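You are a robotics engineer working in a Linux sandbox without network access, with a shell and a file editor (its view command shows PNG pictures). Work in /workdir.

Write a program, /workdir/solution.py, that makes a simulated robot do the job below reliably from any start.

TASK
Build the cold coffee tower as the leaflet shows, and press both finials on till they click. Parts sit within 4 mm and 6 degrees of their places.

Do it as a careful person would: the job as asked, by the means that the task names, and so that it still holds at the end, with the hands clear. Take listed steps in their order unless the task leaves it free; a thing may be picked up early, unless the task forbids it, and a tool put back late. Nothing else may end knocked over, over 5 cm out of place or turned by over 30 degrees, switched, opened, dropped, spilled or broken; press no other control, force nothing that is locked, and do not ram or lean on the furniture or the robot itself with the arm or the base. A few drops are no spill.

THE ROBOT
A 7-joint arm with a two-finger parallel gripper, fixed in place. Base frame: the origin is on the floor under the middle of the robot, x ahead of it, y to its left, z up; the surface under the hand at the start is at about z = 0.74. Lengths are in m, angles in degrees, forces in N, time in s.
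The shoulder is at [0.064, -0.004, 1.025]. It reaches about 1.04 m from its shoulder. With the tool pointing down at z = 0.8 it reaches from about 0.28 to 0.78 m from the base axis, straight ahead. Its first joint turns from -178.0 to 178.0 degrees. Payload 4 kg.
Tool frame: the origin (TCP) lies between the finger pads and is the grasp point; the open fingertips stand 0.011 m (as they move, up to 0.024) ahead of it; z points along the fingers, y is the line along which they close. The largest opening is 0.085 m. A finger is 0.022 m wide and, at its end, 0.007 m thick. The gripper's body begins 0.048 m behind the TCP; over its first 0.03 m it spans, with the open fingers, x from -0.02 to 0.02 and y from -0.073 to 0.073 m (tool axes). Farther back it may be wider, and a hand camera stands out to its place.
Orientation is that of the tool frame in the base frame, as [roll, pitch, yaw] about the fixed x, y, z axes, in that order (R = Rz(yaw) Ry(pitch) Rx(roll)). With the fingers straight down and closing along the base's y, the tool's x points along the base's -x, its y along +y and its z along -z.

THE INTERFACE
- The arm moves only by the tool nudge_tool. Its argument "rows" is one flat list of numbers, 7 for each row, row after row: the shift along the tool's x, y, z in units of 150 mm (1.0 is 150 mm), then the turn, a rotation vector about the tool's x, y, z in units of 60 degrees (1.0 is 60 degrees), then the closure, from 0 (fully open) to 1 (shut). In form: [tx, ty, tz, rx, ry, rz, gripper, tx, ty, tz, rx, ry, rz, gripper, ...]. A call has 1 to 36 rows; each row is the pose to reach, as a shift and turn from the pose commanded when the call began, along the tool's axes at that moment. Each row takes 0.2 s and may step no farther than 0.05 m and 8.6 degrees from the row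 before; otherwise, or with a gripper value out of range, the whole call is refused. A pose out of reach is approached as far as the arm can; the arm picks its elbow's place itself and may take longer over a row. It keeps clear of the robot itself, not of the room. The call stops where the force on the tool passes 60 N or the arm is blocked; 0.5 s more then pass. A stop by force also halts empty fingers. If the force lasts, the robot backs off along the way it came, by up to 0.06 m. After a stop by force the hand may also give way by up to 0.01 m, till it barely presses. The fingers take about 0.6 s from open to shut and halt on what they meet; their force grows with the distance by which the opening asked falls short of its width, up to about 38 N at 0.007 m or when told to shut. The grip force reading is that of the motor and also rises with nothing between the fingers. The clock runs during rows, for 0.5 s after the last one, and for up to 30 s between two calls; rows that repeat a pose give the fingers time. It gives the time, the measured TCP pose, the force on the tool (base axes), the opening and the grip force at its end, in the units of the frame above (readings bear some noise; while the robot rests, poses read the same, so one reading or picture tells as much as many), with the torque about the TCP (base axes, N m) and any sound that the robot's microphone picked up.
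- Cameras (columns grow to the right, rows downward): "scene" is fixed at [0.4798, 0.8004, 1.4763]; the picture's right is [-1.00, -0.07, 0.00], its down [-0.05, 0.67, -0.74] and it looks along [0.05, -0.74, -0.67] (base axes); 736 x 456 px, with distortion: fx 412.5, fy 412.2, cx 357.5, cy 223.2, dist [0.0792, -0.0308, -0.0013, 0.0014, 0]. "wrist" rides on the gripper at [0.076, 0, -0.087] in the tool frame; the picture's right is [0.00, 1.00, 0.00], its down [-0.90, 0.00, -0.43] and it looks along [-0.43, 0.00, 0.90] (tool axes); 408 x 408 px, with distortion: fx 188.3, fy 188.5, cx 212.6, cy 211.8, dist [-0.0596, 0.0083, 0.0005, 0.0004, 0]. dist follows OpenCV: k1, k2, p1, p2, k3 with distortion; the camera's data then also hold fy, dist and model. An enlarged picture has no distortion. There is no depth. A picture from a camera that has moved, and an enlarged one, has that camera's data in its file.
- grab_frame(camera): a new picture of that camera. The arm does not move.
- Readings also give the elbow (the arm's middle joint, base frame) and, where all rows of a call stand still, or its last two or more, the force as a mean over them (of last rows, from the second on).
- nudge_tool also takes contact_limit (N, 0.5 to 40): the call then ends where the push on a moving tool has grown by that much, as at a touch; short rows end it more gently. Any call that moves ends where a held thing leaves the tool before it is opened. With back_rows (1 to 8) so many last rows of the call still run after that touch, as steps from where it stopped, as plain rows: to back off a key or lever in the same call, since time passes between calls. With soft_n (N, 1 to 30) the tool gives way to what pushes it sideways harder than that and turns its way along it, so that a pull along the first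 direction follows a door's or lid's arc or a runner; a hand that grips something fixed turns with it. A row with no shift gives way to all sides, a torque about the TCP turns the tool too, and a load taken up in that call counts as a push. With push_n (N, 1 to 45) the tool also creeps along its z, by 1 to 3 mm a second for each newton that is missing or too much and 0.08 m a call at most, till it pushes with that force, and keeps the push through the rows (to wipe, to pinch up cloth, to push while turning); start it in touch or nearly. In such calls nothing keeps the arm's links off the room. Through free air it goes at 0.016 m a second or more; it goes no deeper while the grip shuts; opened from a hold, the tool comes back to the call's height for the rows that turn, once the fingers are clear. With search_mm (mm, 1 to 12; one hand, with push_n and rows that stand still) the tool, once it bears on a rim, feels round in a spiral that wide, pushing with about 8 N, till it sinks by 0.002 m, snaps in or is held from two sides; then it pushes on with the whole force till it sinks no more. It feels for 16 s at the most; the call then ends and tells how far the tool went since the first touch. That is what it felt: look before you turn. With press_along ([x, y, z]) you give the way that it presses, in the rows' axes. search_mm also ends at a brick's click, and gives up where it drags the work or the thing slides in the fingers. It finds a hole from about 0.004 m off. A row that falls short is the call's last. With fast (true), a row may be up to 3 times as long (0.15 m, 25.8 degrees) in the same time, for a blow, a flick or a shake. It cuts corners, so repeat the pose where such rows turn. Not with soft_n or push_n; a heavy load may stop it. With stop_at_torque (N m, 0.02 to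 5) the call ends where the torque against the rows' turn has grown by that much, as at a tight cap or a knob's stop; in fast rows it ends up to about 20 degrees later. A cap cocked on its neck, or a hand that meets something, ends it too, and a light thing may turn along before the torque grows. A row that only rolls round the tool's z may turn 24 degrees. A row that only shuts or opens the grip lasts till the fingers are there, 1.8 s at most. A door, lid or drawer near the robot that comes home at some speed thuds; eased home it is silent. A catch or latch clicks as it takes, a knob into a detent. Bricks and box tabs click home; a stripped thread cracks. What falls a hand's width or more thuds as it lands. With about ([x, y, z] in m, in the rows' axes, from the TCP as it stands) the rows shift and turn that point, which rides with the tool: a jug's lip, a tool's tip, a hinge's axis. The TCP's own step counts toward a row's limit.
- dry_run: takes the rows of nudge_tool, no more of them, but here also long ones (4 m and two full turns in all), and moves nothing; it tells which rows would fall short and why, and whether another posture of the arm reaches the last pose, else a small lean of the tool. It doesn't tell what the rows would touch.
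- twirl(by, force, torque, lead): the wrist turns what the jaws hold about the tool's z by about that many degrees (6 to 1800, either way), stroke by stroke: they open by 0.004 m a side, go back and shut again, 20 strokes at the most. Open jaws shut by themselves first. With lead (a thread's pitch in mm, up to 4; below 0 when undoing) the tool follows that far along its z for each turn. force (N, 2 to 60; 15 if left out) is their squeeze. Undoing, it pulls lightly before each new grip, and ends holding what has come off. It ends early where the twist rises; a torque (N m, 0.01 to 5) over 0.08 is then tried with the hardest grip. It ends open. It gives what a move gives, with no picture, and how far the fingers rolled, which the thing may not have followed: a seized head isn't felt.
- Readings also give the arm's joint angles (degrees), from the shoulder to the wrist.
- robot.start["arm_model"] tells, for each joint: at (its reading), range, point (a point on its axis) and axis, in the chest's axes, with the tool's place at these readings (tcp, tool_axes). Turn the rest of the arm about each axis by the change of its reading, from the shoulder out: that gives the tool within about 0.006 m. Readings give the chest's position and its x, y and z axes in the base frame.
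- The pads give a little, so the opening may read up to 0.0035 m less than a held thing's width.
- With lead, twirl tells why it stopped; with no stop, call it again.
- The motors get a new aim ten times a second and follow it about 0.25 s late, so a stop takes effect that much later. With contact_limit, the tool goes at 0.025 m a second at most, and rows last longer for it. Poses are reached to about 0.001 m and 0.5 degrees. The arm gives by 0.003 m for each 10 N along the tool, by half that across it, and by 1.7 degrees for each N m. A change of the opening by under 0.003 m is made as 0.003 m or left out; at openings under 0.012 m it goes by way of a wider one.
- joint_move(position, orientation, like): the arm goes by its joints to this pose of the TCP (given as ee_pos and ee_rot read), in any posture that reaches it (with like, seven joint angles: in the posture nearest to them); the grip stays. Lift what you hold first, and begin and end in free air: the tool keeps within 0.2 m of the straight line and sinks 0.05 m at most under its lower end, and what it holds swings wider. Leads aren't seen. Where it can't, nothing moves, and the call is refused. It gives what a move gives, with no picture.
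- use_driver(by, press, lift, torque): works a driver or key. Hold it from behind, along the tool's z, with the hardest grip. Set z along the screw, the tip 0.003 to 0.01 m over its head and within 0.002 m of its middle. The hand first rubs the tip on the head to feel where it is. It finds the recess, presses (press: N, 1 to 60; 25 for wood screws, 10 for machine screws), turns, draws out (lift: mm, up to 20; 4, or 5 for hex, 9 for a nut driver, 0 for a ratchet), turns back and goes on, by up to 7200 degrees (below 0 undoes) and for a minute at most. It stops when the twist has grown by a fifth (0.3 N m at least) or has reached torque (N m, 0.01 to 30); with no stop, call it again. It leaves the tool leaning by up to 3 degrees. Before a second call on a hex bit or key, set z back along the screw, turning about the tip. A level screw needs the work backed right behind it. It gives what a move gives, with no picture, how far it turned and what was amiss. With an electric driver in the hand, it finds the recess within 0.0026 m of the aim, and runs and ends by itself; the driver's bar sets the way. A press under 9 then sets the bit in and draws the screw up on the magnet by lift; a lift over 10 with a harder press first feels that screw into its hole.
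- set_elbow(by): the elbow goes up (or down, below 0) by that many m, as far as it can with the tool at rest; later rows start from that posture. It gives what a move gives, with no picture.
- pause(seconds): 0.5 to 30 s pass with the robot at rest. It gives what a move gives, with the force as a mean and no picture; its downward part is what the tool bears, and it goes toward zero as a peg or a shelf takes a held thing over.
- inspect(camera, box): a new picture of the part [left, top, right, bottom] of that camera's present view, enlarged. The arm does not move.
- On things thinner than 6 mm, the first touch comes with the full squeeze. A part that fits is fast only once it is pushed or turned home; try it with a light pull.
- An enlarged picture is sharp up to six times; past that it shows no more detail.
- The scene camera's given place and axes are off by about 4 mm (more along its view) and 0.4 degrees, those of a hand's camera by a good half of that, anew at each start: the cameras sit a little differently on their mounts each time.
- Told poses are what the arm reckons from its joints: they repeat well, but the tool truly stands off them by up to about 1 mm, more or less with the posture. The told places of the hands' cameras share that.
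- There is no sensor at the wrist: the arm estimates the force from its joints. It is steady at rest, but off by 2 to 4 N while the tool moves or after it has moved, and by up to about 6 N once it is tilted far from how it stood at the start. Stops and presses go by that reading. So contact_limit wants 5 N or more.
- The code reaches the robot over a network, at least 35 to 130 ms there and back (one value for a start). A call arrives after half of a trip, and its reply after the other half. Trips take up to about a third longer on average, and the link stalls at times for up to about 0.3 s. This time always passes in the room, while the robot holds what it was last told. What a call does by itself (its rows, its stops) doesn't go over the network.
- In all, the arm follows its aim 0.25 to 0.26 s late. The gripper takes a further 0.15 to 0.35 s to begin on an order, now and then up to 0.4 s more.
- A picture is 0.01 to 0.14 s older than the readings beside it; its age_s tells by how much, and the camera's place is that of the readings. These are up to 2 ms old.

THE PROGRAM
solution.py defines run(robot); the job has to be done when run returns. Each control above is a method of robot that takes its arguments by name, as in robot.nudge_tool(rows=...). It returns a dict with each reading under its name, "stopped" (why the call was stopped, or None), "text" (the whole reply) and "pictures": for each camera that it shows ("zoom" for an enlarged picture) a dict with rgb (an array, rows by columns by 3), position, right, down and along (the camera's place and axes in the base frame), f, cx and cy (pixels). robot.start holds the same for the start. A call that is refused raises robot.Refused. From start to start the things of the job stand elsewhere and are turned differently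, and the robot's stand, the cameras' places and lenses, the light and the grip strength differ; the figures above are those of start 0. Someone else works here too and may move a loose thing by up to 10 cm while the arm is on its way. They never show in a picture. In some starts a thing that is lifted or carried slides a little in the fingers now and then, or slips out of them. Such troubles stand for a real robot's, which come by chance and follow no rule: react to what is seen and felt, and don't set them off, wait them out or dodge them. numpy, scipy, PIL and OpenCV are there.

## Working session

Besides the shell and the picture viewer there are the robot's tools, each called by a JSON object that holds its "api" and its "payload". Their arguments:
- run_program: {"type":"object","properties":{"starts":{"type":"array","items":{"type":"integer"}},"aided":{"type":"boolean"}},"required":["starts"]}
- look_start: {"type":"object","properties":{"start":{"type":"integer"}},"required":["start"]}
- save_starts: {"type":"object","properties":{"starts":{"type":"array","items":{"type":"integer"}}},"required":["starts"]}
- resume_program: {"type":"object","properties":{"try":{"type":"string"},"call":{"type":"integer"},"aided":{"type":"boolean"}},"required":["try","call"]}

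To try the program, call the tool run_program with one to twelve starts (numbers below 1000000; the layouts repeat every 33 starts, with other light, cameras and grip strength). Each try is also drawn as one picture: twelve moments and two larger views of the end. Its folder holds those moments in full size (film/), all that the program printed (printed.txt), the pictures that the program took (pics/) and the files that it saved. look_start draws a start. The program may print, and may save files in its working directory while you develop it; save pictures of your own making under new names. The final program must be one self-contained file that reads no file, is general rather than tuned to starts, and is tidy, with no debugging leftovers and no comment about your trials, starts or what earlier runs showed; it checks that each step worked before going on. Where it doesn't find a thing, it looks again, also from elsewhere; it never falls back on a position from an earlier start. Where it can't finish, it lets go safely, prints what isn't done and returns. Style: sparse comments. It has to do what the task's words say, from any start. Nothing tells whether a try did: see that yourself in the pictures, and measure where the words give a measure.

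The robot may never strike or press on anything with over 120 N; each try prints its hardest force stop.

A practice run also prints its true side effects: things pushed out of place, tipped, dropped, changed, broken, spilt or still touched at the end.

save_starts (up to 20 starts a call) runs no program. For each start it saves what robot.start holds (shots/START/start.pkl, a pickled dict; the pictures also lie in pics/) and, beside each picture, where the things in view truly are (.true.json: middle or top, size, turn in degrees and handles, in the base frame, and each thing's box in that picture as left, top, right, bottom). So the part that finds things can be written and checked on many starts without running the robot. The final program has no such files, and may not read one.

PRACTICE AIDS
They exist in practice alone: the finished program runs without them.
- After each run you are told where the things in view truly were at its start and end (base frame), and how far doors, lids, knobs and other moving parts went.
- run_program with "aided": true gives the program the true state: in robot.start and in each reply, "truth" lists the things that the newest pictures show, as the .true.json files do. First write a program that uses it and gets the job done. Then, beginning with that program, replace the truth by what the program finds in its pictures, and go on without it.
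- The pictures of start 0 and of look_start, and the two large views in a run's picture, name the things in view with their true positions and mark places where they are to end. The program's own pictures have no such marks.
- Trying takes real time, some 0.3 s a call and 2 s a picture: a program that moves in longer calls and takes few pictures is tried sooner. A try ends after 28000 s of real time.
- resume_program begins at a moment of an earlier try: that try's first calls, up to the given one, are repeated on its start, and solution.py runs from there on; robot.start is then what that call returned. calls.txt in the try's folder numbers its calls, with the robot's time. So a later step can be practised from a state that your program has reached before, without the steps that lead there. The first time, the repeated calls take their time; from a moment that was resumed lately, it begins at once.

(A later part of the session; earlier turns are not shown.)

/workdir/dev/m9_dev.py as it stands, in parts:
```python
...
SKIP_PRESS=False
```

View /workdir/runs/016_start9/film.png

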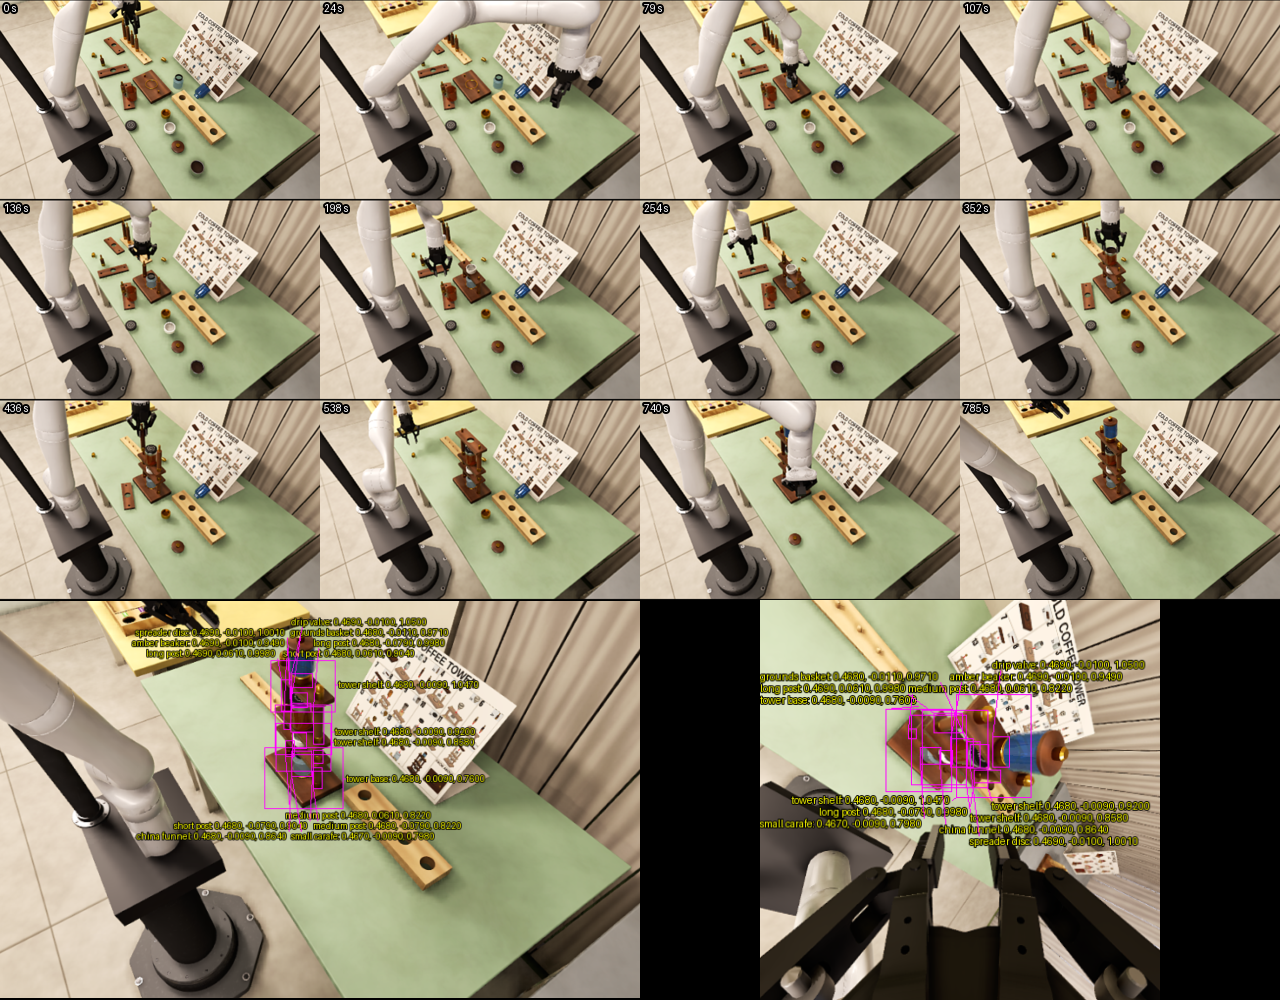

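```bash
cd /workdir
cat dev/m6_plan.py; tail -50 runs/016_start6/log.txt | cut -c1-200 | uniq -f1
```

```text
# ---------------------------------------------------------------- planning

# Where a part is gripped: width, lowest and highest point (mm).
BANDS = {'shelf': (56, 0, 12), 'short post': (22, 2, 50), 'medium post': (22, 2, 90), 'long post': (22, 2, 115),
         'carafe': (55.4, 5, 50), 'funnel': (51.2, 34, 52), 'beaker': (54, 16, 77), 'basket': (54.2, 45, 57),
         'disc': (54.8, 6, 15), 'finial': (22, 0, 21), 'valve': (45.2, 26, 48), 'flask': (58, 24, 80),
         'lid': (18, 14, 27)}
LEANS = (0, 12, -12, 24, -24, 35, -35, 45, -45, 55, -55, 66, -66, 78, -78, 90, -90, 102, -102, 115, -115, 130, -130,
         145, -145, 160, -160, 180)
ALLOWANCE = np.array([0, 0.5, 1, 1] * 2 + [4] * 6) * MM
STAND_OFF = 0.09
LIFT = 0.04


def width_of(kind):
    return BANDS[kind][0] * MM


@cache
def cloud(kind):
    return np.vstack([s.skin(2.5 * MM)[0] for s in SOLIDS[kind]])


def corners(boxes):
    return np.vstack([np.where(pick, boxes[:, 0], boxes[:, 1]) for pick in np.ndindex(2, 2, 2)])


def box_gap(points, boxes, allowance=ALLOWANCE):
    """The least distance between points and boxes, up to 15 mm."""
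    points = points[points[:, 2] < boxes[:, 1, 2].max() + 0.015].T[:, None]
    low, high = boxes[:, 0].T[..., None], boxes[:, 1].T[..., None]
    d = np.maximum(np.maximum(low - points, points - high), 0) ** 2
    return min(0.015, (np.sqrt((d[0] + d[1] + d[2]).min(1, initial=1)) - allowance).min())


@cache
def grasps(kind):
    """Ways to hold a part, best first: (cost, lean from its axis, the tool's pose in the part's frame,
    the outermost points that touch a pad)."""
    width, low, high = BANDS[kind]
    boxes = hand_boxes(width * MM)
    tip = boxes[0, 1, 2]
    flat = kind == 'shelf'
    xs = np.arange(-87, 88, 2) if flat else [0]
    face = np.array([(x, 0, z) for x in xs for z in np.arange(low + 0.25, high, 0.5)]) * MM
    sides = np.arange(-60, 61, 20) if flat else np.arange(-8, 9, 2 if width < 30 else 4)
    out = []
    for lean in LEANS[:7] if flat else LEANS:
        R = turn(EY, lean) @ np.diag([-1.0, 1, -1])
        for side in sides:
            longest = 0
            for z in np.arange(high + 14, low - 14, -1.0) if abs(lean) <= 90 else np.arange(low - 14, high + 14, 1.0):
                G = frame(R, np.array([side, 0, z]) * MM - R[:, 2] * (tip - 0.011))
                p = carry(inv(G), face)
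                p = p[(np.abs(p[:, 0]) < 0.0095) & (p[:, 2] < tip - 0.5 * MM) & (p[:, 2] > tip - 0.036)]
                touch = len(p) * (0.05 if flat else 0.5)
                if touch < max(5, longest + (0.7 if touch < 12 else 2.5 if touch < 20 else 5)) or longest > 29:
                    continue
                longest = touch
                body = carry(inv(G), SKIN[kind][0])
                if box_gap(body, boxes[8:], 0) > 0.01 and box_gap(body, boxes[[2, 3, 6, 7]], 0) > 1.5 * MM:
                    if kind != 'lid' or box_gap(body[SKIN[kind][0][:, 2] < 0.0141], boxes, 0) > 1.5 * MM:
                        ends = p[np.r_[p.argmin(0)[::2], p.argmax(0)[::2]]] - EZ * tip
                        out.append((8 / touch + abs(side) / (50 if flat else 25) + (abs(lean) / 60) ** 2, lean, G, ends))
    return sorted(out, key=lambda g: g[0])


def leeway(ends, tools):
    """For each tool pose, how far the part could slide down between the pads before it left them."""
    down = unit(-tools[:, 2, [0, 2]] + 1e-6)
    sideways = (0.011 - np.sign(down[:, :1]) * ends[:, 0]) / np.abs(down[:, :1])
    return np.minimum(sideways, -ends[:, 2] / np.maximum(down[:, 1:], 1e-3)).max(1)


def turns_of(kind, T):
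    """The poses that look like T, the part being turned about its axis."""
    if kind == 'shelf':
        return np.array([T, T @ frame(turn(EZ, 180))])
    level = np.degrees(np.arctan2(T[2, 1], T[2, 0])) if 10 < angle(T[:3, 2], EZ) < 170 else 0
    return np.array([T @ frame(turn(EZ, level + a)) for a in range(0, 360, 15)])


def backed(T, by):
    return T @ frame(p=[0, 0, -by])


class Room:
    """The obstacles, and the paths and postures that keep clear of them."""

    def __init__(self, kinematics, things):
        self.kinematics, self.things = kinematics, things
        self.points = np.vstack([t.points for t in things] + [np.zeros((1, 3))])
        self.tree = cKDTree(self.points)
        self.near = {}

    def around(self, centre):
        key = tuple(np.round(centre, 2))
        if key not in self.near:
            far = np.linalg.norm(self.points - centre, axis=1)
            fine = [carry(t.T, cloud(t.kind)) for t in self.things if np.linalg.norm(t.points - centre, axis=1).min() < 0.07]
            self.near[key] = np.vstack([self.points[(far > 0.06) & (far < 0.32)]]
                                       + [p[np.linalg.norm(p - centre, axis=1) < 0.07] for p in fine])
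        return self.near[key]

    def access(self, T, part):
        """The hand's clearance when it grips the part at T, comes open along its axis and leaves upward,
        and the opening for that."""
        width = width_of(part.kind)
        shut = hand_boxes(width)
        floor = (carry(T, corners(shut))[:, 2] - np.tile(2 * ALLOWANCE, 8)).min() - TABLE
        if floor < 0.3 * MM:
            return floor, OPEN
        points = carry(inv(T), self.around(carry(part.T, EZ * BANDS[part.kind][2] * MM)))
        clear = box_gap(points, shut)
        high = points[points @ T[2, :3] > -0.02]
        for rise in (0.012, 0.025, 0.04, 0.06, 0.085) if clear > 0 and T[2, 2] > -0.99 else ():
            clear = min(clear, box_gap(high - rise * T[2, :3], shut))
        if clear < 0.3 * MM:
            return 0, OPEN
        for play in (14 * MM, 10 * MM, 7 * MM):
            boxes = hand_boxes(width + play)
            boxes[:, 0, 2] -= STAND_OFF
            wide = box_gap(points, boxes)
            if wide > min(clear - MM, 4 * MM):
                break
        return min(clear, wide, floor if floor < 1.2 * MM else floor + 4 * MM), width + play

    def arm_clearance(self, places, T):
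        s = np.linspace(0, 1, 8)[:, None, None]
        links = [(places[:, 1], places[:, 3]), (places[:, 3], places[:, 5]), (places[:, 5], T[:, :3, 3] - 0.2 * T[:, :3, 2])]
        spine = np.vstack([a + s * (b - a) for a, b in links])
        clear = self.tree.query(spine, distance_upper_bound=0.12)[0]
        return np.minimum(clear, spine[..., 2] - TABLE).min(0) - 0.06

    def postures(self, poses):
        """Joint angles for tool poses, and a cost that is infinite where the arm can't go."""
        q, ok = self.kinematics.solve(poses)
        T, places, _ = self.kinematics.forward(q)
        d = np.degrees(q)
        strain = [(np.abs(d[:, 6]) - 145) / 20, (35 - d[:, 3]) / 20, (d[:, 3] - 132) / 10, (30 - d[:, 5]) / 15,
                  (d[:, 5] - 105) / 10, (np.abs(d[:, 4]) - 50) / 60, (np.abs(d[:, 2]) - 8) / 10]
        clear = self.arm_clearance(places, T)
        cost = (np.maximum(0, strain) ** 2).sum(0) + np.maximum(0, 0.04 - clear) / 0.03
        return q, np.where(ok & (clear > 0.012) & (self.self_clearance(T) > 0.02), cost, np.inf)

    def self_clearance(self, T):
        hand = np.einsum('nij,kj->nki', T[:, :3, :3], corners(hand_boxes(OPEN))) + T[:, None, :3, 3]
        return np.linalg.norm(hand[..., :2] - self.kinematics.points[0, :2], axis=2).min(1) - 0.075

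    def clearances(self, q, gap, load=np.zeros((0, 3))):
        """For rows of joint angles: the distance to the nearest obstacle, and the height over the table."""
        T, places, _ = self.kinematics.forward(q)
        points = np.vstack([hand_points(round(gap, 2)), load])
        points = points @ np.swapaxes(T[:, :3, :3], 1, 2) + T[:, None, :3, 3]
        clear = self.tree.query(points, distance_upper_bound=0.032)[0].min(1)
        return (np.min([clear, self.arm_clearance(places, T), self.self_clearance(T)], 0),
                points[..., 2].min(1) - TABLE)

    def route(self, A, qa, B, qb, gap, held=None, level=True):
        """Legs of tool poses from A to B that keep clear of everything, or None. With `level`,
        a held thing (its pose given in the tool's frame) that is upright at both ends is kept so."""
        solve, forward = self.kinematics.solve, self.kinematics.forward
        load = held.points[::5] if held else np.zeros((0, 3))
        level = level and held and max(angle((T @ held.T)[:3, 2], EZ) for T in (A, B)) < 10
        clear_ends, high_ends = self.clearances(np.array([qa, qb]), gap, load)

        def passable(poses, q):
            gone = np.linalg.norm(poses[:, :3, 3] - np.array([A, B])[:, None, :3, 3], axis=2)
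            clear, high = self.clearances(q, gap, load)
            need = (0.7 * clear_ends.clip(0, 0.03)[:, None] + 0.2 * np.maximum(0, gone - 0.05)).min(0)
            floor = (high_ends[:, None] - 0.01 + 0.5 * np.maximum(0, gone - 0.03)).min(0)
            return ((clear >= np.minimum(need, 0.03) - MM) & (high >= np.minimum(floor, 0.11))).all()

        def exits(T, q):
            out = [(0, T[None], q)]
            inward = -unit(T[:3, 3] * [1, 1, 0])
            for way in (EZ, unit(EZ + 0.6 * inward), unit(0.5 * EZ - T[:3, 2])):
                poses = np.array([shifted(T, way * d) for d in np.arange(0, 0.37, 0.015)])
                qs, ok = solve(poses, q)
                for n in (4, 8, 13, 18, 24):
                    if not (ok[1:n + 1].all() and np.abs(qs[n] - q).max() < 1.3 and passable(poses[:n + 1], qs[:n + 1])):
                        break
                    out.append((n * 0.015 + 0.03, poses[:n + 1], qs[n]))
            return out

        def swept(q0, q1):
            q = q0 + (q1 - q0) * np.linspace(0, 1, 3 + int(np.abs(q1 - q0).max() / 0.035))[:, None]
            poses = forward(q)[0]
            if level:
                poses[:, :3, :3] = [swing((T @ held.T)[:3, 2], EZ) @ T[:3, :3] for T in poses]
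                q, ok = solve(poses, q)
                if not ok.all() or np.abs(np.diff(q, axis=0)).max() > 0.3:
                    return None
            return poses if passable(poses[::4], q[::4]) and passable(poses, q) else None

        def span(q0, q1):
            return np.linalg.norm((q1 - q0) * [0.5, 0.5, 0.3, 0.4, 0.3, 0.3, 0.15])

        direct = swept(qa, qb)
        if direct is not None:
            return [direct, B[None]]
        starts, ends = exits(A, qa), exits(B, qb)
        pairs = sorted(((a, b) for a in starts for b in ends), key=lambda p: p[0][0] + p[1][0] + span(p[0][2], p[1][2]))
        for a, b in pairs[:40] + pairs[40::3]:
            middle = swept(a[2], b[2])
            if middle is not None:
                return [a[1], middle, b[1][::-1]]
        down = np.diag([-1.0, 1, -1])
        stops = [frame(turn(EZ, heading) @ turn(EY, -lean) @ down @ turn(EZ, 180), turn(EZ, heading) @ [r, 0, z])
                 for heading in range(-60, 61, 20) for r, z, lean in ((0.36, 1.0, 0), (0.36, 1.22, 0), (0.52, 1.25, 20))]
        qs, ok = solve(np.array(stops))
        qs[:, 6] = (qa[6] + qb[6]) / 2
        for q in sorted(qs[ok], key=lambda q: span(qa, q) + span(q, qb)):
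            halves = []
            for options in (starts, ends):
                ranked = sorted(options, key=lambda e: e[0] + span(e[2], q))
                halves.append(next(((e[1], way) for e in ranked if (way := swept(e[2], q)) is not None), None))
                if halves[-1] is None:
                    break
            else:
                return [*halves[0], halves[1][1][::-1], halves[1][0][::-1]]
        return self.route(A, qa, B, qb, gap, held, False) if level and held.kind != 'basket' else None

    def buried(self, part):
        """The things that stand or lean on the part."""
        own = part.points
        tree = cKDTree(own[:, :2])
        out = []
        for thing in self.things:
            p = thing.points
            d, i = tree.query(p[:, :2], k=8, distance_upper_bound=3 * MM)
            over = np.isfinite(d) & (p[:, 2:] > own[i.clip(0, len(own) - 1), 2] + 4 * MM)
            if thing.kind in BANDS and over.any(1).sum() > 5 and thing.middle[2] > part.middle[2] + 3 * MM:
                out.append(thing)
        return out


@cache
def hand_points(gap):
    boxes = hand_boxes(gap)
    skins = [Board((b[1] - b[0]) / MM, BLACK, at=np.r_[b[:, :2].mean(0), b[0, 2]] / MM).skin(0.025)[0] for b in boxes]
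    return np.vstack(skins + [corners(boxes)])


Plan = namedtuple('Plan', 'cost part pose q opening')


def workable(room, tools, rise):
    """Joint angles and costs for tool poses at which a part is taken or set down."""
    raised = tools.copy()
    raised[:, 2, 3] += rise
    q, strain = room.postures(np.vstack([tools, raised, backed(tools, 0.035)]))
    q, strain = q.reshape(3, -1, 7), strain.reshape(3, -1).max(0)
    strain[np.ptp(q, axis=0).max(1) > 0.8] = np.inf
    return q[0], strain + 0.5 * (1 + tools[:, 2, 2]) ** 2


def plan_pick(room, part, goals, q_now, rise, ledge=-np.inf, bound=np.inf):
    """The best way to take the part so that it can be set at one of the goals, coming down by `rise`.
    The fingers stay above `ledge`, a height on the part."""
    sides = [turns_of(part.kind, part.T), np.vstack([turns_of(part.kind, g) for g in goals])]
    pads, reach, best = corners(hand_boxes(width_of(part.kind))[:2]), {}, None
    for cost, lean, G, ends in grasps(part.kind):
        if cost >= bound:
            break
        if carry(G, pads)[:, 2].min() < ledge + 1.2 * MM:
            continue
        if lean not in reach:
            reach[lean] = [workable(room, side @ G, lift) for side, lift in zip(sides, (LIFT, rise))]
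        (qa, a), (qb, b) = reach[lean]
        a, b = (c + weight / (1 + leeway(ends, side @ G) / MM) for c, side, weight in zip((a, b), sides, (9, 3)))
        total = (cost + (a + 0.08 * np.abs(qa - q_now).max(1))[:, None] + b
                 + 0.08 * np.abs(qa[:, None] - qb).max(2))
        openings = [{}, {}]
        while total.min() < bound:
            i, j = np.unravel_index(total.argmin(), total.shape)
            if i in openings[0] and j in openings[1]:
                q, ok = room.kinematics.solve(np.array([sides[0][i], sides[1][j]]) @ G, np.array([qa[i], qb[j]]))
                if ok.all():
                    bound = total[i, j]
                    best = Plan(bound, part, sides[0][i] @ G, q[0], openings[0][i])
                total[i, j] = np.inf
                continue
            side, k = (0, i) if i not in openings[0] else (1, j)
            clear, openings[side][k] = room.access(sides[side][k] @ G, Thing(part.kind, sides[side][k]))
            extra = np.inf if clear < 1.2 * MM else 2.5 * MM / clear - 0.16
            total[(k, slice(None)) if side == 0 else (slice(None), k)] += extra
    return best


def plan_place(room, held, goals, q_now, rise):
    """Ways to set the held part (its pose given in the tool's frame) at one of the goals, best first."""
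    ends = np.vstack([turns_of(held.kind, g) for g in goals])
    tools = ends @ inv(held.T)
    q, cost = workable(room, tools, rise)
    cost += 0.08 * np.abs(q - q_now).max(1)
    plans = []
    for i in np.argsort(cost)[:np.isfinite(cost).sum()]:
        part = Thing(held.kind, ends[i])
        clear, opening = room.access(tools[i], part)
        if clear > 0.3 * MM:
            plans.append(Plan(cost[i] + 2.5 * MM / clear, part, tools[i], q[i], opening))
        if len(plans) == 12:
            break
    return sorted(plans, key=lambda p: p.cost)


432  tower (-0.2 -0.6 -0.2 -0.3) [ 0.6 -0.2] long0.28/256 disc0.35/102 bask0.24/68 beak0.34/121 shor0.00/0 shel0.33/162
432 STEP 14 shelf real 895 cpu 58
432  take shelf c2.7 lean 0 [ 0. 0. 22.] q [ 24. 37. -0. 121. 0. 23. -25.]
437  relocate shelf s0.57 [ 0.2 0.4 -0. ] 0.0deg v65 true(-0.6 0.8 0.0) tilt 0/0
439  relocate shelf s0.49 [-0.1 0.1 -0. ] 0.0deg v66 true(-0.5 0.7 0.0) tilt 0/0
451  put c0.2 q [-9. 11. -0. 91. 0. 78. 12.]
451  grip s0.42 (-0.6 -0.0 0.9 -0.0 -0.3 -0.1) free s0.43 (-0.7 -0.0 1.1 -0.0 -0.3 -0.1) v67 true(-0.5 0.9 1.1) tilt 0/0
451  tower (-0.5 -0.1 -0.2 0.0) [ 0.1 -0. -0.1 -0. ] long0.33/40 long0.35/72 bask0.00/0 disc0.35/8 beak0.00/0 shor0.00/0 shel0.49/9
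457  inserted [ 0. -0. -0.9] [1.1 0.8 2.1] None
461  tower (0.4 0.2 -0.7 -0.1) [-0.2 -0.4] shel0.60/232 disc0.39/11 bask0.00/0 long0.33/24 long0.32/36 beak0.00/0
461 STEP 15 finial real 965 cpu 60
461  seek ['finial'] [0.317 0.322 0.751] 0.04187999515348362
470  found finial [0.318 0.323 0.751] 89 0.33 4.0 0.05 6963
470  seek ['finial'] [ 0.259 -0.001 0.751] 0.04187999515348362
479  found finial [ 0.259 -0.001 0.75 ] 88 0.33 3.85 0.13 6964
479  take finial c3.9 lean 45 [ 0. 15. 30.] q [74. 60. 3. 81. 25. 76. 26.]
487  relocate finial s0.22 [-0.8 0.5 -0. ] 0.3deg v73
488  relocate finial s0.36 [ 0.1 0.5 -0.3] 0.7deg v74
495  draw in [0.08 0. 0. ] 0.09
504  put c0.7 q [-50. 15. -1. 100. -35. 94. 132.]
504  grip s0.20 (0.2 -0.0 -0.4 0.0 -0.1 0.0) free s0.22 (0.5 0.0 -0.9 0.0 -0.1 0.0) v75
504  tower (0.1 -0.3 -0.6 0.2) [0. 0.3] long0.22/54 shel0.59/88 bask0.25/8 disc0.00/0 beak0.00/0 shor0.00/0
510  inserted [0.1 0. 2.5] [1.6 1.5 1.8] touch
514  tower (-0.1 0.5 -1.2 -0.3) [0.3 0.7] fini0.17/149 long0.21/34 shel0.49/265 disc0.00/0 bask0.14/16 beak0.24/27
523  text: heard: snap
523  pressed top [ 0.8 -0.2 -0.6] [-0.4 0.6 24.3] True lean 0
527  tower (-0.2 -0.5 -1.1 0.1) [ 0. -1.4] fini0.29/141 long0.13/18 shel0.43/259 disc0.28/11 bask0.00/0 beak0.16/25
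527 STEP 16 finial real 1092 cpu 66
527 TROUBLE no way to take the finial
527 STUCK the finial failed too often
527 END 16 1 real 2868 cpu 1802
```

```bash
cd /workdir; cat dev/m5_arm.py dev/off.py dev/t_plan.py dev/rv.py; cat dev/m2_parts.py
```

```text
# ---------------------------------------------------------------- the arm

MOUNT = frame(np.c_[EY, [-0.9026, 0, -0.4305], [-0.4305, 0, 0.9026]], [0.0755, 0, -0.0867])
OPEN = 0.085


def reading_pose(reading):
    return frame(Rotation.from_euler('xyz', reading['ee_rot'], degrees=True).as_matrix(), reading['ee_pos'])


class Kinematics:
    def __init__(self, start):
        model, chest = start['arm_model'], np.array(start['chest axes'])
        self.q0, self.limits = np.radians(model['at']), np.radians(model['range'])
        self.points = np.array(model['point']) @ chest + start['chest position']
        self.axes = unit(np.array(model['axis']) @ chest)
        self.T0 = reading_pose(start)
        self.K = np.array([np.cross(np.eye(3), a) for a in self.axes])

    def forward(self, q):
        """Tool poses, joint places and joint axes for rows of joint angles."""
        T = np.tile(np.eye(4), (len(q), 1, 1))
        places, axes = np.empty((2, len(q), 7, 3))
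        for i, K in enumerate(self.K):
            R = T[:, :3, :3]
            places[:, i], axes[:, i] = R @ self.points[i] + T[:, :3, 3], R @ self.axes[i]
            d = (q[:, i] - self.q0[i])[:, None, None]
            T[:, :3, :3] = R @ (np.eye(3) + np.sin(d) * K + (1 - np.cos(d)) * (K @ K))
            T[:, :3, 3] = places[:, i] - T[:, :3, :3] @ self.points[i]
        return T @ self.T0, places, axes

    def solve(self, goals, seed=None):
        """Elbow-up joint angles for a stack of tool poses, and whether each is reached."""
        if seed is None:
            q = np.tile(np.radians([0, 30, 0, 80, 0, 60, 0]), (len(goals), 1))
            wrist = goals[:, :3, 3] - 0.3 * goals[:, :3, 2]
            q[:, 0] = np.arctan2(wrist[:, 1], wrist[:, 0] - self.points[0, 0])
            D = np.swapaxes(self.forward(q)[0], 1, 2) @ goals
            q[:, 6] = -np.arctan2(D[:, 1, 0] - D[:, 0, 1], D[:, 0, 0] + D[:, 1, 1])
        else:
            q = np.broadcast_to(seed, (len(goals), 7)).copy()
        low, high = (self.limits + np.radians([4, -4])).T
        low[[3, 5]] = np.radians([12, 10])
        for i in range(24 if seed is None else 14):
            T, places, axes = self.forward(q)
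            spin = Rotation.from_matrix(goals[:, :3, :3] @ np.swapaxes(T[:, :3, :3], 1, 2)).as_rotvec()
            error = np.hstack([goals[:, :3, 3] - T[:, :3, 3], 0.3 * spin])
            if seed is not None and np.abs(error).max() < 0.1 * MM:
                break
            J = np.concatenate([np.cross(axes, T[:, None, :3, 3] - places), 0.3 * axes], 2)
            Jt = np.swapaxes(J, 1, 2)
            pull = -0.3 * (seed is None and i < 16) * q * [0, 0, 1, 0, 0.1, 0, 0]
            rest = error[..., None] - Jt @ pull[..., None]
            dq = pull + (J @ np.linalg.solve(Jt @ J + 3e-4 * np.eye(6), rest))[..., 0]
            q = q + dq / np.maximum(1, np.abs(dq).max(1, keepdims=True) / 0.4)
            if seed is None and i < 16:
                q[:, 6] = (q[:, 6] + np.pi) % (2 * np.pi) - np.pi
            q = np.clip(q, low, high)
        return q, np.linalg.norm(error, axis=1) < 1.5 * MM


def spaced(poses, step=0.045, turn_step=7.0):
    """Rows along a chain of poses, without its first, that speed up and slow down gently."""
    places, turns = np.array(poses)[:, :3, 3], Rotation.from_matrix(np.array(poses)[:, :3, :3])
    effort = np.maximum(np.linalg.norm(np.diff(places, axis=0), axis=1) / step,
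                        np.degrees((turns[:-1].inv() * turns[1:]).magnitude()) / turn_step)
    s = np.r_[0, np.cumsum(effort + 1e-6)]
    paces = np.array([0.3])
    while paces.sum() < s[-1]:
        i = np.arange(1, len(paces) + 2)
        paces = np.minimum(1, 0.3 * np.minimum(i, i[::-1]))
    t = np.minimum(np.cumsum(paces) / paces.sum(), 1) * s[-1]
    return [frame(R, p) for R, p in zip(Slerp(s, turns)(t).as_matrix(), np.transpose([np.interp(t, s, c) for c in places.T]))]


def gaze(eye, direction, heading):
    """The tool pose at which the camera looks from eye along direction, past the fingers."""
    z = unit(direction)
    x = unit(np.cross(z, heading))
    return frame(np.c_[x, np.cross(z, x), z] @ turn(EX, -16.5), eye) @ inv(MOUNT)


import pickle,sys,time,json,glob,os
def load(*names):
    return ''.join(open(f'/workdir/dev/{n}.py').read() for n in names)
def draw(view,items,scale=2,col=(0,255,255)):
    im=cv2.resize(view.rgb[...,::-1],None,fx=scale,fy=scale,interpolation=cv2.INTER_CUBIC)
    for it in items:
        solids,T=it[:2]
        p,u,n=outline(view,solids,inv(view.T)@T,it[2] if len(it)>2 else (),spacing=4)
        for a in (u+.5)*scale-.5: cv2.circle(im,(int(a[0]*16),int(a[1]*16)),12,col,-1,cv2.LINE_AA,4)
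    return im
def sheet(ims,cols,name='/workdir/pics/a.png'):
    h=max(i.shape[0] for i in ims);w=max(i.shape[1] for i in ims)
    W=np.zeros((h*((len(ims)+cols-1)//cols),w*cols,3),np.uint8)
    for k,i in enumerate(ims): W[k//cols*h:k//cols*h+i.shape[0],k%cols*w:k%cols*w+i.shape[1]]=i
    cv2.imwrite(name,W)
exec(open('dev/off.py').read()); exec(load('m0_head','m1_solids','m2_parts','m4_colour','m3_fit','m5_arm','data','m4_find','m6_plan','m7_move','m8_job'))
for n in map(int,sys.argv[1:]):
    st,log=survey(n);K=Kinematics(st);F=[Thing(*f[:2]) for f in pickle.load(open(f'dev/found/found{n}.pkl','rb'))]
    for f in F:
        if f.tilt<5: f.T[:3,:3]=swing(f.T[:3,2],EZ)@f.T[:3,:3]
    base=[f for f in F if f.kind=='base'][0];loose=[f for f in F if f.kind in BANDS];q=np.radians(log[-1][2]['joint angles']);T=K.forward(q[None])[0][0];out=[];t0=time.time();rows=0
    for kind,x,z,depth in STEPS[1:]:
        goal=base.T@frame(p=[x*MM,0,z*MM]);best=None;t1=time.time()
        for p in [p for p in loose if p.kind==kind]:
            room=Room(K,[f for f in F if f is not p])
            if room.buried(p): continue
            best=plan_pick(room,p,[goal],q,depth*MM+.025,-9 if kind=='shelf' else 0 if 'post' in kind else .002 if kind=='finial' else depth*MM,best.cost if best else np.inf) or best
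        if best is None:
            p=[p for p in loose if p.kind==kind][0];out.append(f'NO {kind} {p.middle[:2].round(2)} t{p.tilt:.0f} {[b.kind for b in Room(K,[f for f in F if f is not p]).buried(p)]}')
        else:
            p=best.part;G=inv(p.T)@best.pose;pp=plan_place(Room(K,[f for f in F if f is not p]),Thing(kind,inv(G)),[goal],best.q,depth*MM+.025)[0];ends=min(grasps(kind),key=lambda g:abs((inv(g[2])@G)[:3,3]*[1,0,1]).sum()+abs(abs(g[1])-angle(G[:3,2],-EZ))+abs(G[2,0]-g[2][2,0]))[3];lw=leeway(ends,best.pose[None])[0]
            best=type('B',(),dict(cost=best.cost,pick=best.pose,q_pick=best.q,open_pick=best.opening,grasp=G,place=pp.pose,q_place=pp.q));room=Room(K,F)
            S=[backed(best.pick,d) for d in(.09,.06,.035)];qs,ok=K.solve(np.array(S),best.q_pick);i=ok.argmax()
            r1=room.route(T,q,S[i],qs[i],best.open_pick)
            room=Room(K,[f for f in F if f is not p]);A=shifted(best.pick,EZ*.04);B=shifted(best.place,EZ*(depth*MM+.025));qq,ok=K.solve(np.array([A,B]),np.array([best.q_pick,best.q_place]))
            r2=room.route(A,qq[0],B,qq[1],width_of(kind),Thing(kind,inv(best.grasp)))
            S=[backed(best.place,d) for d in(.09,.06,.035)];qs,ok=K.solve(np.array(S),best.q_place);i=ok.argmax();T,q=S[i],qs[i]
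            lean=angle(best.grasp[:3,2],-EZ)*np.sign(best.grasp[2,0])
            if best.cost>5.5 or lw<.006 or r1 is None or r2 is None or os.environ.get('V'): out.append(f'{kind} c{best.cost:.1f} l{lean:.0f} w{lw*1e3:.0f}'+(' R1'if r1 is None else'')+(' R2'if r2 is None else'')+(f' {time.time()-t1:.1f}s' if os.environ.get('V') else ''))
        p.T=goal;loose.remove(p)
    print(n,f'{time.time()-t0:.0f}s','; '.join(out),flush=True)
exec(open('/workdir/dev/off.py').read()); exec(load('m0_head','m1_solids','m2_parts','m4_colour','m3_fit','m5_arm','data','m4_find','m6_plan','m7_move','m8_job','m9_dev').replace('D.reading(reading)','pass'))
def rundir(a): return glob.glob(f'/workdir/runs/{a}')[0] if '_' in a else sorted(glob.glob(f'/workdir/runs/*_start{a}'))[-1]
def getlog(a): return pickle.load(open(rundir(a)+'/log.pkl','rb'))
def mkview(d):
    held=d['held'] and Thing(*d['held'])
    v=View(d['pic'],d['error'],d['gap'],d['tint'],held);v.tower={tuple(s):Thing(s[0],T) for s,T in d['tower']};v.loose=[Thing(*t) for t in d['loose']];v.truth=d['truth'];return v
def show(v,scale=1,plain=False):
    things=[*v.tower.values(),*v.loose]
    items=[(t.solids,t.T,screens_for(t,v,things)) for t in things if shows(v,t)]
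    if v.held: items.append((v.held.solids,v.tool@v.held.T,hand_screens(v)[:1]))
    return draw(v,[] if plain else items,scale)
if __name__=='__main__' and sys.argv[0].endswith('rv.py'):
    L=getlog(sys.argv[1]);ims=[];sc=float(os.environ.get('S',1))
    for a in sys.argv[2:]:
        im=show(mkview(L['views'][int(a.rstrip('p'))]),sc,a.endswith('p'));cv2.putText(im,a,(3,16),0,.6,(0,0,255),2);ims.append(im)
    sheet(ims,min(len(ims),int(os.environ.get('C',4))))
# ---------------------------------------------------------------- the kit (mm; z = 0 at each part's foot)

GREEN, WOOD, BRASS, PINE, WHITE, BLACK, AQUA, BLUE, AMBER, GROUNDS, STEEL, PAPER = range(12)
PIN_X = 70


def post(body):
    return [Lathe([(0, 21, BLACK), (5.5, 21), (5.5, 1.5, BRASS), (7, 0), (11, 0), (11, 20, WOOD), (10.8, body),
                   (5, body, BRASS), (5, body + 28), (3.2, body + 30), (0, body + 30)])]


SOLIDS = {
    'base': [Board((199, 129, 19.6), WOOD), Lathe([(34, 22, BRASS), (34, 23.5), (29.8, 23.5), (29.8, 22)])]
            + [Lathe([(5, 22, BRASS), (5, 38), (3.2, 40), (0, 40)], (x, 0)) for x in (-PIN_X, PIN_X)],
    'shelf': [Board((176, 56, 12), WOOD, [(-PIN_X, 5.6), (0, 16.8), (PIN_X, 5.6)])],
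    'short post': post(50),
    'medium post': post(90),
    'long post': post(115),
    'carafe': [Lathe([(0, 0, AQUA), (26, 0), (27.7, 4), (27.7, 50), (20, 61)], clear=True),
               Lathe([(17, 61, BLACK), (20, 61), (20, 72), (17, 72), (17, 61)])],
    'funnel': [Lathe([(0, 0, WHITE), (2.8, 0), (15.7, 17), (15.7, 26), (22, 26), (25.6, 34), (25.6, 52),
                      (22, 52), (22, 34), (0, 34)])],
    'beaker': [Lathe([(0, 0, AMBER), (13, 0), (15.8, 3), (15.8, 15), (27, 15), (27, 77), (24, 77), (24, 20),
                      (0, 20)], clear=True)],
    'basket': [Lathe([(0, 0, STEEL), (20, 0), (23.1, 6), (23.1, 45), (27.1, 45), (27.1, 57), (24, 57, GROUNDS),
                      (23.6, 49), (0, 49)])],
    'disc': [Lathe([(0, 0, BLACK), (21, 0), (23.2, 3), (23.2, 6), (27.4, 6), (27.4, 15), (0, 15)])],
    'finial': [Lathe([(0, 19, BLACK), (5.5, 19), (5.5, 1.5, BRASS), (7, 0), (11, 0), (10.9, 20), (9.6, 25),
                      (3.8, 31), (0, 31)])],
    'valve': [Lathe([(0, 0, BRASS), (2.3, 0), (7, 7.5), (7, 14), (13, 14), (15.6, 17), (15.6, 26), (22.6, 26),
                     (22.6, 48), (18, 48), (16.5, 46.5), (16.5, 33), (0, 33)])],
    'flask': [Lathe([(0, 0, BLUE), (13, 0), (15.8, 3), (15.8, 14), (21, 14), (29, 24), (29, 80), (26, 80),
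                     (26, 24), (0, 24)], clear=True)],
    'lid': [Lathe([(0, 0, WOOD), (23, 0), (25.2, 3), (25.2, 7), (29, 7), (29, 12), (26.6, 14), (9, 14, BRASS),
                   (9, 26), (6, 29), (0, 29)])],
    'rack': [Board((310, 80, 30), PINE, [(x, 17.2) for x in (-117, -39, 39, 117)])],
    'peg board': [Board((299, 59.6, 11.5), PINE)]
                 + [Lathe([(4.8, 12, PINE), (4.8, 25), (3, 27), (0, 27)], (x, 0)) for x in range(-125, 126, 50)],
    'leaflet': [Board((420, 297, 3), PAPER, at=(0, 148.5, -3))],
}
BOARDS = ('leaflet', 'rack', 'peg board', 'base', 'shelf')
SKIN = {kind: [np.concatenate(a) for a in zip(*[s.skin((8 if kind in BOARDS else 4) * MM) for s in solids])]
        for kind, solids in SOLIDS.items()}
BOUNDS = {kind: np.array([skin[0].min(0), skin[0].max(0)]) for kind, skin in SKIN.items()}
COUNT = {kind: 3 if kind == 'shelf' else 2 if kind == 'finial' or 'post' in kind else 1 for kind in SOLIDS}


class Thing:
    def __init__(self, kind, T):
        self.kind, self.T, self.solids = kind, T, SOLIDS[kind]

    @property
    def middle(self):
        return carry(self.T, BOUNDS[self.kind].mean(0))

    @property
    def tilt(self):
        return angle(self.T[:3, 2], EZ)

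    @property
    def points(self):
        return carry(self.T, SKIN[self.kind][0])


def hand_boxes(gap):
    """The hand as boxes (low and high corner, tool frame): first the fingers, then the rest."""
    y = gap / MM / 2
    tip = 24.3 - 13.3 * (y / 42.5) ** 2.7
    finger = [[(-11, y, tip - 38), (11, y + 7.5, tip)], [(-11, y + 7, tip - 45), (11, y + 14, tip - 7)],
              [(-19, y + 4, -80), (19, y + 33, tip - 40)], [(-19, y / 2 + 8, -80), (19, y + 8, tip / 2 - 56)]]
    mirrored = [[(a[0], -b[1], a[2]), (b[0], -a[1], b[2])] for a, b in finger]
    body = [[(-20, -60, -100), (20, 60, -68)], [(-40, -40, -200), (40, 40, -93)], [(-30, -38, -95), (30, 38, -72)],
            [(-58, -17, -122), (-35, 17, -82)], [(35, -14, -130), (97, 14, -80)], [(35, -46, -175), (80, 46, -128)]]
    return np.array(finger + mirrored + body) * MM
```

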